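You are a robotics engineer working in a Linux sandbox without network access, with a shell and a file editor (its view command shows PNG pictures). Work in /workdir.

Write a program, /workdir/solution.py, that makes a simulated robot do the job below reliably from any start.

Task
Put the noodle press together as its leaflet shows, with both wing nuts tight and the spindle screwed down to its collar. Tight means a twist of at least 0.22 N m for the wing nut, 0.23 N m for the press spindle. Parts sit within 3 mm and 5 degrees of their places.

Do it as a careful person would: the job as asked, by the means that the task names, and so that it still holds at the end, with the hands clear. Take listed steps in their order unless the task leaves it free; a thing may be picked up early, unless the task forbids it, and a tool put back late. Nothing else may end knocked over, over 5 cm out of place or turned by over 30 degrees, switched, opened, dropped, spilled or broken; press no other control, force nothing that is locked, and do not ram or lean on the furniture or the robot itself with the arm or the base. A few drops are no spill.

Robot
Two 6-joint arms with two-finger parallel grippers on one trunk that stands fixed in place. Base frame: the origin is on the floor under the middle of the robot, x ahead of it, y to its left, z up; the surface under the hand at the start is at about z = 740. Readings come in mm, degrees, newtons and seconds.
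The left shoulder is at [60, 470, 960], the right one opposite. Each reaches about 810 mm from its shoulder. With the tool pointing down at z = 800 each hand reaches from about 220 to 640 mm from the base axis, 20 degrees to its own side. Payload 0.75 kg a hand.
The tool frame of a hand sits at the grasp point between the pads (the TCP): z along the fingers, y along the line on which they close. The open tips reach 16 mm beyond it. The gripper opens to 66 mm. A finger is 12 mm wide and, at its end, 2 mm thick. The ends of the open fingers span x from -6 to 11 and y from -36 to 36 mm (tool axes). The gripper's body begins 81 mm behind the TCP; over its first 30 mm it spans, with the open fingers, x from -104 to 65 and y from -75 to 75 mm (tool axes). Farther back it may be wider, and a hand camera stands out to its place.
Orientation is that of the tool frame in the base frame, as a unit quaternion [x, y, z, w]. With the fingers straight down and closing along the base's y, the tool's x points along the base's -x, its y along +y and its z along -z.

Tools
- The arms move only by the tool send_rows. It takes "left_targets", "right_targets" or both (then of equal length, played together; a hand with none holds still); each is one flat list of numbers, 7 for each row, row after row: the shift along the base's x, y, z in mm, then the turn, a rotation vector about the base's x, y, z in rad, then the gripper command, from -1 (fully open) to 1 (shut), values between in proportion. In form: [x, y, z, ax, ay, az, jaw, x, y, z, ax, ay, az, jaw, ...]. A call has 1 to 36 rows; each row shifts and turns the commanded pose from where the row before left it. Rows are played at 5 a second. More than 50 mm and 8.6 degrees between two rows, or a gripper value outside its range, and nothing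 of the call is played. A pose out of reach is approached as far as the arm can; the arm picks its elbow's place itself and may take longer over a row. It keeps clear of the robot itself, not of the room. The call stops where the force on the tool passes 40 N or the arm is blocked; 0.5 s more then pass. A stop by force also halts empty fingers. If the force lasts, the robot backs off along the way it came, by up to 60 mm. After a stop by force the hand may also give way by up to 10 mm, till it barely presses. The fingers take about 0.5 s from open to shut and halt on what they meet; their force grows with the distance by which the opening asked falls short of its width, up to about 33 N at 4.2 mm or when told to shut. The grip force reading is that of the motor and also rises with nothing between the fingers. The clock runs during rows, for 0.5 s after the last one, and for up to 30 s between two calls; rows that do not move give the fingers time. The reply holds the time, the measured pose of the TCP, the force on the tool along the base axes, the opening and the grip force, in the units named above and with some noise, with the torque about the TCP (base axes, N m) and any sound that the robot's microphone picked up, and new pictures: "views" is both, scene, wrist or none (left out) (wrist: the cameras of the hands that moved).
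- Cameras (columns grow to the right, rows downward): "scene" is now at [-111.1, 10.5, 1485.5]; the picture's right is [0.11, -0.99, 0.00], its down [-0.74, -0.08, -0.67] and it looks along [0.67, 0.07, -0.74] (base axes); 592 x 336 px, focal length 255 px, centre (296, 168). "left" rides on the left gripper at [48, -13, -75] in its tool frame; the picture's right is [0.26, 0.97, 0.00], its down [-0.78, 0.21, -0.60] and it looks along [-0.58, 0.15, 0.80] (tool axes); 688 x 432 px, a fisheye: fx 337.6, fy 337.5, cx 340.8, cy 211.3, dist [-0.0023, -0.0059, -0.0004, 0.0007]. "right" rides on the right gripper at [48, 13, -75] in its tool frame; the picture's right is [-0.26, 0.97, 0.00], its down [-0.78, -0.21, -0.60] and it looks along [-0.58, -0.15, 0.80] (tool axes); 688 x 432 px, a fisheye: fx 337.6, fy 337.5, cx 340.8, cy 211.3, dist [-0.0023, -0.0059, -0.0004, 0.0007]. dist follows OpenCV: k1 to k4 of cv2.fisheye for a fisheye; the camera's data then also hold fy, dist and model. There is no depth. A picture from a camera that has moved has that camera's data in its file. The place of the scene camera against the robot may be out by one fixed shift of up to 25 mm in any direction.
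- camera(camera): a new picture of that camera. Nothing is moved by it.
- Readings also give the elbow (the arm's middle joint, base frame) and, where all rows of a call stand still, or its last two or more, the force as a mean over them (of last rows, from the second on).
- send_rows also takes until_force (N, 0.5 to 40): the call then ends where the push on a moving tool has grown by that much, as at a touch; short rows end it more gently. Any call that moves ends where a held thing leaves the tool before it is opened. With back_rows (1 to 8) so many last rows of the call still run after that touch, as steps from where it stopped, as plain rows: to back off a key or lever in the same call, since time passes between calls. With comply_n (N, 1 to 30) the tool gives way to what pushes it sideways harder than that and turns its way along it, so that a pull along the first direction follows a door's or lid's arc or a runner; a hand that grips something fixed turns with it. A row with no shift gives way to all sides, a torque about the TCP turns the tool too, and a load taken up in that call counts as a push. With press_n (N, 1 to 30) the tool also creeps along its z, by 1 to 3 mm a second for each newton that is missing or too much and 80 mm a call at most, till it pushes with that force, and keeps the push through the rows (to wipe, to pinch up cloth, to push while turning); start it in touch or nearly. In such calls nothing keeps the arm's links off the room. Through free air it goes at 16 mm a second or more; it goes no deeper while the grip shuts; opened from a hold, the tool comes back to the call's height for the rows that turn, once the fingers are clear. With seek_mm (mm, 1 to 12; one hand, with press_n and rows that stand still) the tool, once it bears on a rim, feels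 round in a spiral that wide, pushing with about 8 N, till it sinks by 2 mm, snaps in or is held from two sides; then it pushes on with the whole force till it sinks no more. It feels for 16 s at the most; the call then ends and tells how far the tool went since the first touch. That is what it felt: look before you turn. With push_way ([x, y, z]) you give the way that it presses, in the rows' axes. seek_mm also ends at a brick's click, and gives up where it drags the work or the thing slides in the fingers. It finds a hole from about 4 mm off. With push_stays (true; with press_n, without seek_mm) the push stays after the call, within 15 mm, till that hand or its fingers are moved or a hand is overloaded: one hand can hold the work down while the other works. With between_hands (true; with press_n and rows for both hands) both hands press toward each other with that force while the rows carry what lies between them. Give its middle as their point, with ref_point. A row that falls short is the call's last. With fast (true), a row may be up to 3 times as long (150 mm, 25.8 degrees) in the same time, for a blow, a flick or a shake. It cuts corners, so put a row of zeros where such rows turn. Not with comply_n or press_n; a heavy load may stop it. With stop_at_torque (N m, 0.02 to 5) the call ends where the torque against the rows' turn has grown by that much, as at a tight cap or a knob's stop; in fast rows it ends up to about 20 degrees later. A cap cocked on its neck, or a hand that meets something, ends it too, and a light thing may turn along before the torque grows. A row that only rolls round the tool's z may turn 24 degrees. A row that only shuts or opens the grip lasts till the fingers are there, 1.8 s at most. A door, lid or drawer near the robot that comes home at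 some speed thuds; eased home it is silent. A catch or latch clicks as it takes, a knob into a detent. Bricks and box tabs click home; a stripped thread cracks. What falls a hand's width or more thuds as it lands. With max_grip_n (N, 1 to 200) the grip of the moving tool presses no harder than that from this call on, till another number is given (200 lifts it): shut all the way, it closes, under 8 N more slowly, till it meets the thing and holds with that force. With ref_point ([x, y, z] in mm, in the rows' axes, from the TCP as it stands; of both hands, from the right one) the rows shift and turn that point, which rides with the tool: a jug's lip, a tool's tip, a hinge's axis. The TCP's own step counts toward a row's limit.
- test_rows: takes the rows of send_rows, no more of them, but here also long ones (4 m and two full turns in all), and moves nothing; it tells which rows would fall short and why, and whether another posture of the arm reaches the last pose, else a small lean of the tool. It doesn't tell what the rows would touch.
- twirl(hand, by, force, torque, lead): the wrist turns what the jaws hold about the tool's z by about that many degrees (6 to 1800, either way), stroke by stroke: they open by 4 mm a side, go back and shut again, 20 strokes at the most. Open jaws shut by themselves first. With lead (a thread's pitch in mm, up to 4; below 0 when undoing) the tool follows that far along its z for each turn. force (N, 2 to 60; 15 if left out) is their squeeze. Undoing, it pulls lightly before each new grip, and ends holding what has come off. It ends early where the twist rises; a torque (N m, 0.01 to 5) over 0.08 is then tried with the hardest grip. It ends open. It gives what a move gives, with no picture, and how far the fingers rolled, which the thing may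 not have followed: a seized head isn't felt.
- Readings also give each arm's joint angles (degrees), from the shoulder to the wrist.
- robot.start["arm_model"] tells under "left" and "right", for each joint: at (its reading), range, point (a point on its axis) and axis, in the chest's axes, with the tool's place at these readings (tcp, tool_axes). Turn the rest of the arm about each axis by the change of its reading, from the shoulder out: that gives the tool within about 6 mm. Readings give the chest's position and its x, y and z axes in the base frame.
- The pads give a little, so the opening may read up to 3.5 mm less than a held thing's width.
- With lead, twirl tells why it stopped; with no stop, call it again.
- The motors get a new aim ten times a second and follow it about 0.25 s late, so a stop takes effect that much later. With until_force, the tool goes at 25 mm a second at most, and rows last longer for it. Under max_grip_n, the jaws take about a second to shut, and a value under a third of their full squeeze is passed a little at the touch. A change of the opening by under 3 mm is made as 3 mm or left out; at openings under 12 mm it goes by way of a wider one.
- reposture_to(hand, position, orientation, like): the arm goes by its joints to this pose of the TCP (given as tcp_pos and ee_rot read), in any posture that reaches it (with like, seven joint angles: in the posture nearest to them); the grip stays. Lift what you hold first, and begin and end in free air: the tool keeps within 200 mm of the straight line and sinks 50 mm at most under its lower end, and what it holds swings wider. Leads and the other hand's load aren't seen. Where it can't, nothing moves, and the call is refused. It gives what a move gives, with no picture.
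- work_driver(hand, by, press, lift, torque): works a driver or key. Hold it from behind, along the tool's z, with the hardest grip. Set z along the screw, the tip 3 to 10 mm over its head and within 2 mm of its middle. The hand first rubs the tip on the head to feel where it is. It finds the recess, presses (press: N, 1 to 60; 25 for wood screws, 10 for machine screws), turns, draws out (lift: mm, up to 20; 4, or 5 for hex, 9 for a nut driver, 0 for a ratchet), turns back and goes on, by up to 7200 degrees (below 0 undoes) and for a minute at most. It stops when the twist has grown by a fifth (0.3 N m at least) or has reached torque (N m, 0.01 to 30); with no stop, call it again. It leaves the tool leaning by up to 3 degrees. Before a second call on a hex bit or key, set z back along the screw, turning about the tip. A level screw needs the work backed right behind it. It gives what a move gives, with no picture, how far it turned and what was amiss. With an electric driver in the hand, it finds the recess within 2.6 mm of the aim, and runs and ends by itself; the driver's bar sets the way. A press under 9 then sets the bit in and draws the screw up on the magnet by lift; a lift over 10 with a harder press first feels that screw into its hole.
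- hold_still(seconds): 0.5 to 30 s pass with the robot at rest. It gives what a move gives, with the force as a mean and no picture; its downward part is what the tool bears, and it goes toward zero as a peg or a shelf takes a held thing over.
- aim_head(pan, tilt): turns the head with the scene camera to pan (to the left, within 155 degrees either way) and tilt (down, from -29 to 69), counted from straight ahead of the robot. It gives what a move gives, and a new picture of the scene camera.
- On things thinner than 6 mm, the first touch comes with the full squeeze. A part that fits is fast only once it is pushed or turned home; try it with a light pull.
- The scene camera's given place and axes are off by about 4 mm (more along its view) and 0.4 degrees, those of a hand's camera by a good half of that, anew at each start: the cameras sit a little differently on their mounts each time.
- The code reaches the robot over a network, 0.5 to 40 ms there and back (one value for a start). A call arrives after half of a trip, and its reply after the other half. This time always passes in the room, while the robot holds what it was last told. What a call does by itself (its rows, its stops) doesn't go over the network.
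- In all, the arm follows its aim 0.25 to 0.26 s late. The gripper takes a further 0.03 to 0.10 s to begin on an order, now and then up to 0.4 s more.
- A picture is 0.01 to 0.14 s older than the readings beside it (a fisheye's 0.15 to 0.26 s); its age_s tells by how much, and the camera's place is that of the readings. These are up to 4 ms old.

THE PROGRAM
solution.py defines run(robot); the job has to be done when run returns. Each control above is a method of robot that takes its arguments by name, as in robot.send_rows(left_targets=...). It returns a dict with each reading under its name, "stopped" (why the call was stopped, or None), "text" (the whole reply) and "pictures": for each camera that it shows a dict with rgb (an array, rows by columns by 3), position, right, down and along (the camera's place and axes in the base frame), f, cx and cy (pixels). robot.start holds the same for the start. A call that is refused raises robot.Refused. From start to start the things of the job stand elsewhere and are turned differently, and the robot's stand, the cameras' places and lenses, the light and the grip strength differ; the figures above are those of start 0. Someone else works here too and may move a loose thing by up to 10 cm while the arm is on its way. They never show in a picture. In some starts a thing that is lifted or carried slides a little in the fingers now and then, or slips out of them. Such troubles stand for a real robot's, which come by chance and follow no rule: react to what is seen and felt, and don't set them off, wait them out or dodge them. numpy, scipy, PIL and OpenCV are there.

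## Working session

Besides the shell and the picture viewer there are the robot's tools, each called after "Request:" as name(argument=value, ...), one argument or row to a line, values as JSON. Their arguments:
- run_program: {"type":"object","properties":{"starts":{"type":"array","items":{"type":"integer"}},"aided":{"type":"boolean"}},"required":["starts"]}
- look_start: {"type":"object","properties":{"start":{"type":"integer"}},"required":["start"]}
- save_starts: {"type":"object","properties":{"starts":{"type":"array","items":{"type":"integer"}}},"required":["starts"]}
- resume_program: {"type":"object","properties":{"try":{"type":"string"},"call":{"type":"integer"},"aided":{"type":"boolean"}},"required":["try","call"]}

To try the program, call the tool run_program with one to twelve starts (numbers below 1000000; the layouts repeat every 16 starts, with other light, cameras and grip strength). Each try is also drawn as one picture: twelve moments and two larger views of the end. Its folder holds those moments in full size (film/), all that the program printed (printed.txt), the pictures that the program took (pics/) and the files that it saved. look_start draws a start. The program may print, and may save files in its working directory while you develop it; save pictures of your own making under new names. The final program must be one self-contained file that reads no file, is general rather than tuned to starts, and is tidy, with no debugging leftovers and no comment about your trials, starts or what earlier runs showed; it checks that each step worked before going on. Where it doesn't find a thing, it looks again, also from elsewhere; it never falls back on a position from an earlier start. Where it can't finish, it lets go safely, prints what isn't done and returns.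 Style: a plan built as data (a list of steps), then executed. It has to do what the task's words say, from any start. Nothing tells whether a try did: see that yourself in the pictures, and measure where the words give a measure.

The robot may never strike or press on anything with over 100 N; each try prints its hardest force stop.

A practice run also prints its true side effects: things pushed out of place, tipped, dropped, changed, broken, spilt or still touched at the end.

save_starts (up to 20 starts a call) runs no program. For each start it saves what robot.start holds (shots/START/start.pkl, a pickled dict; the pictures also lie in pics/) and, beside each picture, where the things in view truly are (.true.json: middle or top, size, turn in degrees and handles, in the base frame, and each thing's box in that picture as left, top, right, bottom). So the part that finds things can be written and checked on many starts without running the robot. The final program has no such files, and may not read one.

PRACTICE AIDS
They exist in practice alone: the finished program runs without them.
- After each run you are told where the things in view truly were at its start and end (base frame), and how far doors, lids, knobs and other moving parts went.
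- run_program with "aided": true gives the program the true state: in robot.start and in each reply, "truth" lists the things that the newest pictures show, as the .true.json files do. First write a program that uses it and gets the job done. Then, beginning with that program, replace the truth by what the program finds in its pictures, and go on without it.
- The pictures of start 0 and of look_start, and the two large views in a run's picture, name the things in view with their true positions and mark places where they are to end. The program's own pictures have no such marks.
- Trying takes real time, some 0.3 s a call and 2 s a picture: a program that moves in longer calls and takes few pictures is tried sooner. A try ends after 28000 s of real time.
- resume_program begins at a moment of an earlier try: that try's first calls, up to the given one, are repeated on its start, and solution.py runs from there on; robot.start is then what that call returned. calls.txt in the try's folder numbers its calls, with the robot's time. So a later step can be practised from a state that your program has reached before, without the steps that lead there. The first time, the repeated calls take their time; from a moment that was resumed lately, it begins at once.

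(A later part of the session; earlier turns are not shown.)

Request:
run_program(
  starts=[1088,1097,1098,1101,1103,1110],
)

```text
start 1088: the program ran to its end; ended at 2544 s after 944 calls; force stops 0; side effects: none; picture: runs/075_start1088/film.png
truly, at the start (base frame, mm): cradle plate middle [319.0, 354.0, 759.0], turned -107.0 degrees; noodle die middle [558.0, 207.0, 764.0], turned 111.0 degrees; press barrel middle [493.0, 360.0, 789.0], turned -16.0 degrees; piston middle [487.0, 434.0, 769.0], turned 5.0 degrees; spacer sleeve middle [527.0, -157.0, 807.0], turned -90.0 degrees; spacer sleeve middle [527.0, -207.0, 807.0], turned -90.0 degrees; cross bar middle [432.0, 290.0, 760.0], turned -90.0 degrees; wing nut middle [341.0, -124.0, 761.0], turned 100.0 degrees; press spindle middle [527.0, -265.0, 803.0], turned 0.0 degrees; press base middle [457.0, 40.0, 857.0], turned -90.0 degrees; noodle press board middle [457.0, 40.0, 746.0], turned -90.0 degrees; drying stand middle [527.0, -215.0, 775.0], turned -90.0 degrees
truly, at the end (base frame, mm): cradle plate middle [458.0, 39.0, 834.0], turned 90.0 degrees; noodle die middle [458.0, 40.0, 845.0], turned -22.0 degrees; press barrel middle [457.0, 40.0, 881.0], turned -176.0 degrees; piston middle [457.0, 40.0, 872.0], turned -156.0 degrees; spacer sleeve middle [456.0, 109.0, 886.0], turned -46.0 degrees; spacer sleeve middle [457.0, -30.0, 886.0], turned -133.0 degrees; cross bar middle [456.0, 41.0, 939.0], turned -91.0 degrees; wing nut middle [457.0, 110.0, 958.0], turned 93.0 degrees; wing nut middle [457.0, -30.0, 958.0], turned 157.0 degrees; press spindle middle [456.0, 41.0, 950.0], turned 90.0 degrees; drying stand middle [527.0, -216.0, 775.0], turned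 -90.0 degrees; staff t-shirt middle [624.0, 572.0, 784.0], its own corners (two of the hem, then the upper outer ends) [[530.0, 564.0, 744.0], [635.0, 591.0, 742.0], [544.0, 443.0, 752.0], [554.0, 632.0, 741.0]], the middle of its top edge [735.0, 540.0, 745.0], 12% lying open
Done: find the press.
Done: find the parts.
Done: fetch parts that will be hard to reach.
Done: slide the cradle plate down the rods.
Done: set the die in the cradle, cup up.
Done: stand the barrel in the die.
Done: drop the piston into the barrel, seat up.
Done: see that the barrel stands in the middle.
Done: put the first sleeve on its rod.
Done: put the second sleeve on its rod.
Done: lay the cross bar on the sleeves.
The nut left is down, and took a twist of 0.53 N m.
Done: screw the first wing nut tight.
The nut right is down, and took a twist of 0.45 N m.
Done: screw the second wing nut tight.
The spindle is down, and took a twist of 0.47 N m.
Done: screw the spindle down to its collar.

start 1097: the program ran to its end; ended at 2291 s after 939 calls; force stops 0; side effects: none; picture: runs/075_start1097/film.png
truly, at the start (base frame, mm): cradle plate middle [342.0, 190.0, 759.0], turned -90.0 degrees; noodle die middle [572.0, -161.0, 764.0], turned -166.0 degrees; press barrel middle [572.0, 195.0, 789.0], turned -90.0 degrees; piston middle [495.0, 200.0, 781.0], turned 9.0 degrees; spacer sleeve middle [527.0, -257.0, 807.0], turned -90.0 degrees; spacer sleeve middle [527.0, -307.0, 807.0], turned -90.0 degrees; cross bar middle [432.0, 190.0, 760.0], turned -90.0 degrees; wing nut middle [298.0, 60.0, 761.0], turned -7.0 degrees; wing nut middle [363.0, -236.0, 761.0], turned 85.0 degrees; press spindle middle [527.0, -365.0, 803.0], turned 0.0 degrees; press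 base middle [457.0, -60.0, 857.0], turned -90.0 degrees; noodle press board middle [457.0, -60.0, 746.0], turned -90.0 degrees; drying stand middle [527.0, -315.0, 775.0], turned -90.0 degrees
truly, at the end (base frame, mm): cradle plate middle [456.0, -60.0, 834.0], turned -90.0 degrees; noodle die middle [456.0, -60.0, 845.0], turned 178.0 degrees; press barrel middle [456.0, -60.0, 881.0], turned -25.0 degrees; piston middle [455.0, -60.0, 872.0], turned 70.0 degrees; spacer sleeve middle [457.0, 11.0, 886.0], turned 16.0 degrees; spacer sleeve middle [456.0, -130.0, 886.0], turned 51.0 degrees; cross bar middle [456.0, -61.0, 939.0], turned -90.0 degrees; wing nut middle [457.0, 10.0, 958.0], turned 83.0 degrees; wing nut middle [457.0, -130.0, 958.0], turned 75.0 degrees; press spindle middle [456.0, -61.0, 950.0], turned 45.0 degrees; drying stand middle [525.0, -316.0, 775.0], turned -89.0 degrees; staff t-shirt middle [624.0, 472.0, 784.0], its own corners (two of the hem, then the upper outer ends) [[530.0, 464.0, 744.0], [634.0, 491.0, 742.0], [543.0, 343.0, 752.0], [554.0, 532.0, 741.0]], the middle of its top edge [735.0, 440.0, 745.0], 12% lying open; folded staff t-shirt middle [457.0, 731.0, 769.0], turned -89.0 degrees
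Done: find the press.
Done: find the parts.
Done: fetch parts that will be hard to reach.
Done: slide the cradle plate down the rods.
Done: set the die in the cradle, cup up.
Done: stand the barrel in the die.
Done: drop the piston into the barrel, seat up.
Done: see that the barrel stands in the middle.
Done: put the first sleeve on its rod.
Done: put the second sleeve on its rod.
Done: lay the cross bar on the sleeves.
The nut left is down, and took a twist of 0.47 N m.
Done: screw the first wing nut tight.
The nut right is down, and took a twist of 0.41 N m.
Done: screw the second wing nut tight.
The spindle is down, and took a twist of 0.50 N m.
Done: screw the spindle down to its collar.

start 1098: the program ran to its end; ended at 2579 s after 1056 calls; force stops 0; side effects: none; picture: runs/075_start1098/film.png
truly, at the start (base frame, mm): cradle plate middle [390.0, 265.0, 759.0], turned -91.0 degrees; noodle die middle [633.0, 8.0, 764.0], turned 62.0 degrees; press barrel middle [622.0, 195.0, 789.0], turned -90.0 degrees; piston middle [507.0, 336.0, 769.0], turned 10.0 degrees; spacer sleeve middle [577.0, -257.0, 807.0], turned -90.0 degrees; spacer sleeve middle [577.0, -307.0, 807.0], turned -90.0 degrees; cross bar middle [482.0, 190.0, 760.0], turned -90.0 degrees; wing nut middle [419.0, -137.0, 761.0], turned -76.0 degrees; wing nut middle [374.0, -289.0, 761.0], turned 121.0 degrees; press spindle middle [577.0, -365.0, 803.0], turned 0.0 degrees; press base middle [507.0, -60.0, 857.0], turned -90.0 degrees; noodle press board middle [507.0, -60.0, 746.0], turned -90.0 degrees; staff t-shirt middle [674.0, 472.0, 784.0], its own corners (two of the hem, then the upper outer ends) [[580.0, 464.0, 744.0], [684.0, 491.0, 742.0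], [593.0, 343.0, 752.0], [604.0, 532.0, 741.0]], the middle of its top edge [785.0, 440.0, 745.0], 12% lying open
truly, at the end (base frame, mm): cradle plate middle [506.0, -59.0, 834.0], turned -90.0 degrees; noodle die middle [506.0, -61.0, 845.0], turned 95.0 degrees; press barrel middle [507.0, -60.0, 881.0], turned -44.0 degrees; piston middle [508.0, -61.0, 872.0], turned 68.0 degrees; spacer sleeve middle [507.0, 9.0, 886.0], turned -60.0 degrees; spacer sleeve middle [507.0, -130.0, 886.0], turned 12.0 degrees; cross bar middle [506.0, -59.0, 939.0], turned -90.0 degrees; wing nut middle [507.0, 10.0, 958.0], turned 79.0 degrees; wing nut middle [507.0, -130.0, 958.0], turned 68.0 degrees; press spindle middle [506.0, -59.0, 950.0], turned 45.0 degrees; drying stand middle [577.0, -316.0, 775.0], turned -90.0 degrees
Done: find the press.
Done: find the parts.
Done: fetch parts that will be hard to reach.
Setback at 'slide the cradle plate down the rods': the cradle has slipped out of the fingers.
Done: slide the cradle plate down the rods.
Done: set the die in the cradle, cup up.
Done: stand the barrel in the die.
Done: drop the piston into the barrel, seat up.
Done: see that the barrel stands in the middle.
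Done: put the first sleeve on its rod.
Done: put the second sleeve on its rod.
Done: lay the cross bar on the sleeves.
The nut left is down, and took a twist of 0.50 N m.
Done: screw the first wing nut tight.
The nut right is down, and took a twist of 0.52 N m.
Done: screw the second wing nut tight.
The spindle is down, and took a twist of 0.57 N m.
Done: screw the spindle down to its collar.

start 1101: the program ran to its end; ended at 2926 s after 1220 calls; force stops 0; side effects: none; picture: runs/075_start1101/film.png
truly, at the start (base frame, mm): cradle plate middle [392.0, 340.0, 759.0], turned -90.0 degrees; noodle die middle [617.0, 261.0, 764.0], turned -11.0 degrees; press barrel middle [583.0, 398.0, 789.0], turned 29.0 degrees; piston middle [509.0, 497.0, 769.0], turned 48.0 degrees; spacer sleeve middle [577.0, -107.0, 807.0], turned -90.0 degrees; spacer sleeve middle [577.0, -157.0, 807.0], turned -90.0 degrees; cross bar middle [482.0, 340.0, 760.0], turned -90.0 degrees; wing nut middle [629.0, -276.0, 761.0], turned -154.0 degrees; wing nut middle [348.0, -55.0, 761.0], turned -55.0 degrees; press spindle middle [577.0, -215.0, 803.0], turned 0.0 degrees; press base middle [507.0, 90.0, 857.0], turned -90.0 degrees; noodle press board middle [507.0, 90.0, 746.0], turned -90.0 degrees; drying stand middle [577.0, -165.0, 775.0], turned -90.0 degrees
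truly, at the end (base frame, mm): cradle plate middle [507.0, 89.0, 834.0], turned 89.0 degrees; noodle die middle [506.0, 90.0, 845.0], turned -71.0 degrees; press barrel middle [506.0, 91.0, 881.0], turned -145.0 degrees; piston middle [506.0, 91.0, 872.0], turned -56.0 degrees; spacer sleeve middle [507.0, 160.0, 886.0], turned -21.0 degrees; spacer sleeve middle [506.0, 20.0, 886.0], turned 19.0 degrees; cross bar middle [507.0, 90.0, 939.0], turned -90.0 degrees; wing nut middle [505.0, 20.0, 958.0], turned 115.0 degrees; wing nut middle [507.0, 160.0, 958.0], turned 90.0 degrees; press spindle middle [507.0, 90.0, 950.0], turned 53.0 degrees
Done: find the press.
Done: find the parts.
Done: fetch parts that will be hard to reach.
Done: slide the cradle plate down the rods.
Done: set the die in the cradle, cup up.
Done: stand the barrel in the die.
Done: drop the piston into the barrel, seat up.
Done: see that the barrel stands in the middle.
Done: put the first sleeve on its rod.
Done: put the second sleeve on its rod.
Done: lay the cross bar on the sleeves.
The nut left is down, and took a twist of 0.43 N m.
Done: screw the first wing nut tight.
The nut right is down, and took a twist of 0.49 N m.
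Done: screw the second wing nut tight.
The spindle is down, and took a twist of 0.47 N m.
Done: screw the spindle down to its collar.

start 1103: the program ran to its end; ended at 2407 s after 914 calls; force stops 0; side effects: none; picture: runs/075_start1103/film.png
truly, at the start (base frame, mm): cradle plate middle [292.0, 339.0, 759.0], turned -99.0 degrees; noodle die middle [241.0, 171.0, 764.0], turned -30.0 degrees; press barrel middle [491.0, 299.0, 789.0], turned -90.0 degrees; piston middle [472.0, 369.0, 781.0], turned -135.0 degrees; spacer sleeve middle [477.0, -157.0, 807.0], turned -90.0 degrees; spacer sleeve middle [477.0, -207.0, 807.0], turned -90.0 degrees; cross bar middle [382.0, 290.0, 760.0], turned -90.0 degrees; wing nut middle [224.0, -36.0, 749.0], turned 63.0 degrees; wing nut middle [282.0, 85.0, 761.0], turned 101.0 degrees; press spindle middle [477.0, -265.0, 803.0], turned 0.0 degrees; press base middle [407.0, 40.0, 857.0], turned -90.0 degrees; noodle press board middle [407.0, 40.0, 746.0], turned -90.0 degrees; drying stand middle [477.0, -215.0, 775.0], turned -90.0 degrees; staff t-shirt middle [574.0, 572.0, 784.0], its own corners (two of the hem, then the upper outer ends) [[480.0, 564.0, 744.0], [585.0, 591.0, 742.0], [494.0, 443.0, 752.0], [504.0, 632.0, 741.0]], the middle of its top edge [685.0, 540.0, 745.0], 12% lying open; noodle press leaflet middle [730.0, 10.0, 873.0], turned -101.0 degrees
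truly, at the end (base frame, mm): cradle plate middle [407.0, 40.0, 834.0], turned 90.0 degrees; noodle die middle [407.0, 41.0, 845.0], turned -58.0 degrees; press barrel middle [407.0, 41.0, 881.0], turned 63.0 degrees; piston middle [407.0, 42.0, 872.0], turned 46.0 degrees; spacer sleeve middle [407.0, 110.0, 886.0], turned -76.0 degrees; spacer sleeve middle [407.0, -30.0, 886.0], turned 104.0 degrees; cross bar middle [407.0, 41.0, 939.0], turned 89.0 degrees; wing nut middle [407.0, -30.0, 958.0], turned 160.0 degrees; wing nut middle [407.0, 110.0, 958.0], turned 19.0 degrees; press spindle middle [407.0, 41.0, 950.0], turned 91.0 degrees; drying stand middle [477.0, -213.0, 775.0], turned -90.0 degrees; staff t-shirt middle [574.0, 572.0, 784.0], its own corners (two of the hem, then the upper outer ends) [[480.0, 564.0, 744.0], [585.0, 591.0, 742.0], [494.0, 443.0, 752.0], [504.0, 632.0, 741.0]], the middle of its top edge [685.0, 540.0, 745.0], 12% lying open
Done: find the press.
Done: find the parts.
Done: fetch parts that will be hard to reach.
Done: slide the cradle plate down the rods.
Setback at 'set the die in the cradle, cup up': the die is not where it was.
Done: set the die in the cradle, cup up.
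Done: stand the barrel in the die.
Done: drop the piston into the barrel, seat up.
Done: see that the barrel stands in the middle.
Done: put the first sleeve on its rod.
Done: put the second sleeve on its rod.
Done: lay the cross bar on the sleeves.
The nut left is down, and took a twist of 0.39 N m.
Done: screw the first wing nut tight.
The nut right is down, and took a twist of 0.43 N m.
Done: screw the second wing nut tight.
The spindle is down, and took a twist of 0.45 N m.
Done: screw the spindle down to its collar.

start 1110: the program ran to its end; ended at 3331 s after 1281 calls; force stops 0; side effects: none; picture: runs/075_start1110/film.png
truly, at the start (base frame, mm): cradle plate middle [392.0, 190.0, 759.0], turned -90.0 degrees; noodle die middle [638.0, 237.0, 764.0], turned 146.0 degrees; press barrel middle [524.0, 344.0, 777.0], turned 110.0 degrees; piston middle [562.0, 265.0, 781.0], turned -90.0 degrees; spacer sleeve middle [577.0, -257.0, 807.0], turned -90.0 degrees; spacer sleeve middle [577.0, -307.0, 807.0], turned -90.0 degrees; cross bar middle [482.0, 190.0, 760.0], turned -90.0 degrees; wing nut middle [648.0, -251.0, 761.0], turned 172.0 degrees; press spindle middle [577.0, -365.0, 803.0], turned 0.0 degrees; press base middle [507.0, -60.0, 857.0], turned -90.0 degrees; noodle press board middle [507.0, -60.0, 746.0], turned -90.0 degrees
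truly, at the end (base frame, mm): cradle plate middle [504.0, -62.0, 834.0], turned -88.0 degrees; noodle die middle [504.0, -63.0, 845.0], turned 14.0 degrees; press barrel middle [503.0, -63.0, 881.0], turned 154.0 degrees; piston middle [504.0, -63.0, 872.0], turned -34.0 degrees; spacer sleeve middle [502.0, 8.0, 886.0], turned -11.0 degrees; spacer sleeve middle [506.0, -132.0, 886.0], turned -136.0 degrees; cross bar middle [503.0, -61.0, 939.0], turned -89.0 degrees; wing nut middle [506.0, -132.0, 958.0], turned 154.0 degrees; wing nut middle [501.0, 8.0, 958.0], turned 98.0 degrees; press spindle middle [503.0, -61.0, 950.0], turned 47.0 degrees; drying stand middle [575.0, -315.0, 775.0], turned -90.0 degrees
Done: find the press.
Done: find the parts.
Done: fetch parts that will be hard to reach.
Setback at 'slide the cradle plate down the rods': the cradle has slipped out of the fingers.
Done: slide the cradle plate down the rods.
Done: set the die in the cradle, cup up.
Done: stand the barrel in the die.
Setback at 'drop the piston into the barrel, seat up': the piston has slipped out of the fingers.
Done: drop the piston into the barrel, seat up.
Done: see that the barrel stands in the middle.
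Done: put the first sleeve on its rod.
Done: put the second sleeve on its rod.
Done: lay the cross bar on the sleeves.
The nut left is down, and took a twist of 0.53 N m.
Done: screw the first wing nut tight.
The nut right is down, and took a twist of 0.43 N m.
Done: screw the second wing nut tight.
The spindle is down, and took a twist of 0.65 N m.
Done: screw the spindle down to its collar.
```

View /workdir/runs/075_start1110/film.png

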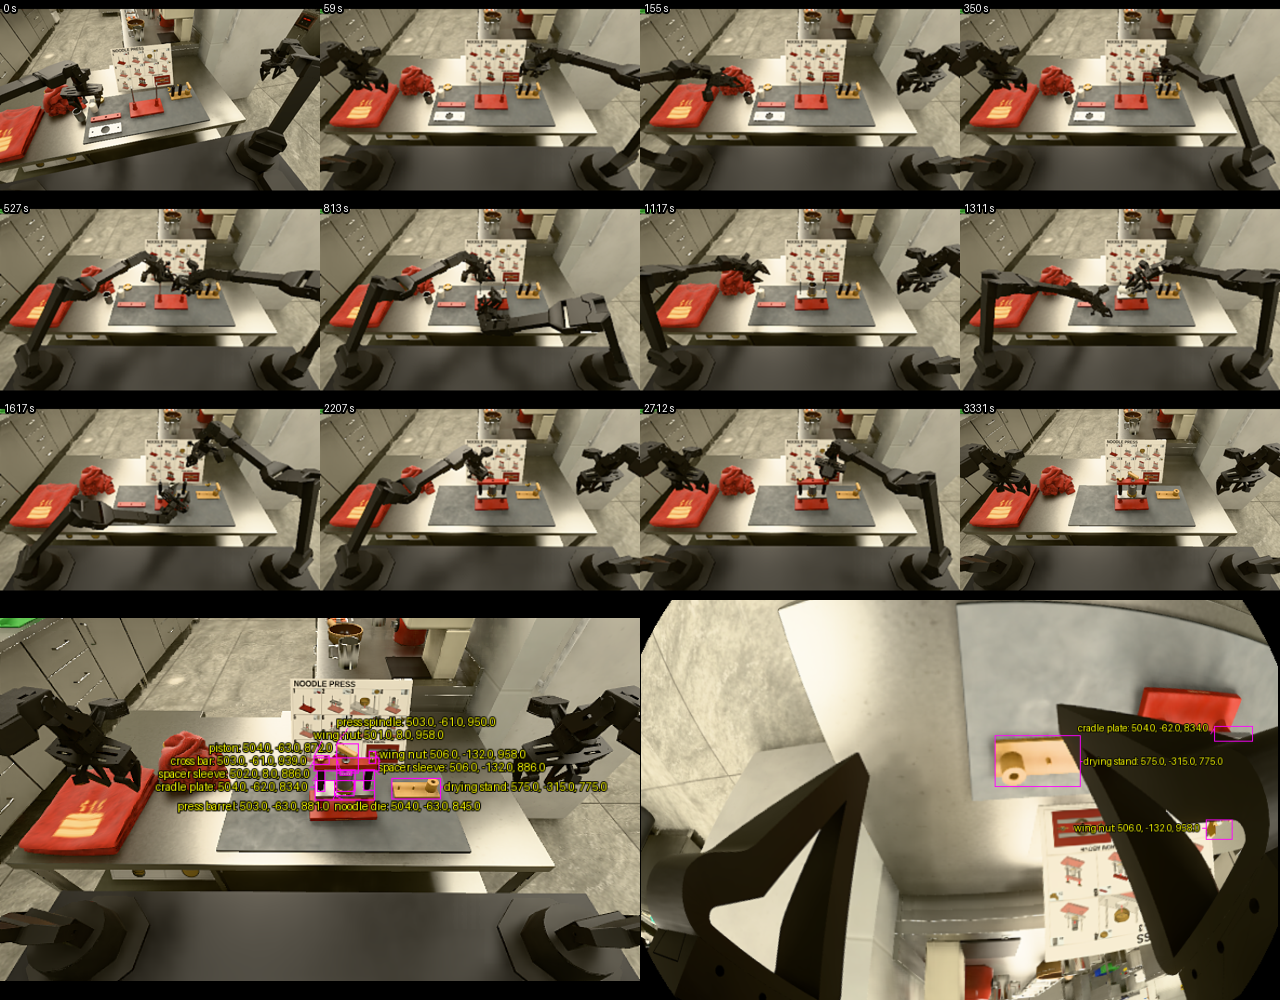

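```bash
cd /workdir; cmp solution.py old/solution_final5.py && cmp solution.py runs/075_start1110/solution.py && cmp solution.py runs/074_start1090/solution.py && echo "same file as tried"; grep -n -i "truth\|pickle\|open(\|imwrite\|debug\|trial\|start [0-9]" solution.py; grep -n "^import\|^from\|print(" solution.py; sed -n 1,14p solution.py; cat runs/07[45]_*/printed.txt | grep -o "twist of [0-9.]*" | sort | sed -n '1p;$p'; grep -c "slipped\|left the tool" runs/07[45]_*/printed.txt
```

```text
same file as tried
7:from contextlib import suppress
8:from functools import cached_property, partial
9:from itertools import islice, product
11:import cv2
12:import numpy as np
13:from scipy.spatial import ConvexHull, cKDTree
14:from scipy.spatial.distance import cdist
15:from scipy.spatial.transform import Rotation
2717:    print("The %s is down, and took a twist of %.2f N m." % (name, wrench.felt))
2776:            print("Setback at '%s': %s." % (task, setback))
2786:        print("Done: %s." % to_do.pop(0)[0])
2788:        print("NOT done: %s." % task)
2790:        print("NOT done: stand clear.")
"""Puts the noodle press together. The steps are listed in PLAN, at the end.

Things are found by fitting models of their edges to the pictures. One belief holds where they are and how far the arms and
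cameras are off their readings, and each picture corrects it. One hand brings a part to its seat while the other looks on;
nuts and spindle are then turned with the fingers as a pin wrench. Each step is checked by sight, and tried again if need be.
"""
from contextlib import suppress
from functools import cached_property, partial
from itertools import islice, product

import cv2
import numpy as np
from scipy.spatial import ConvexHull, cKDTree
from scipy.spatial.distance import cdist
twist of 0.39
twist of 0.73
runs/074_start1090/printed.txt:0
runs/074_start1092/printed.txt:2
runs/074_start1093/printed.txt:1
runs/074_start1095/printed.txt:1
runs/074_start1099/printed.txt:0
runs/074_start1100/printed.txt:0
runs/075_start1088/printed.txt:0
runs/075_start1097/printed.txt:0
runs/075_start1098/printed.txt:1
runs/075_start1101/printed.txt:0
runs/075_start1103/printed.txt:0
runs/075_start1110/printed.txt:2
```

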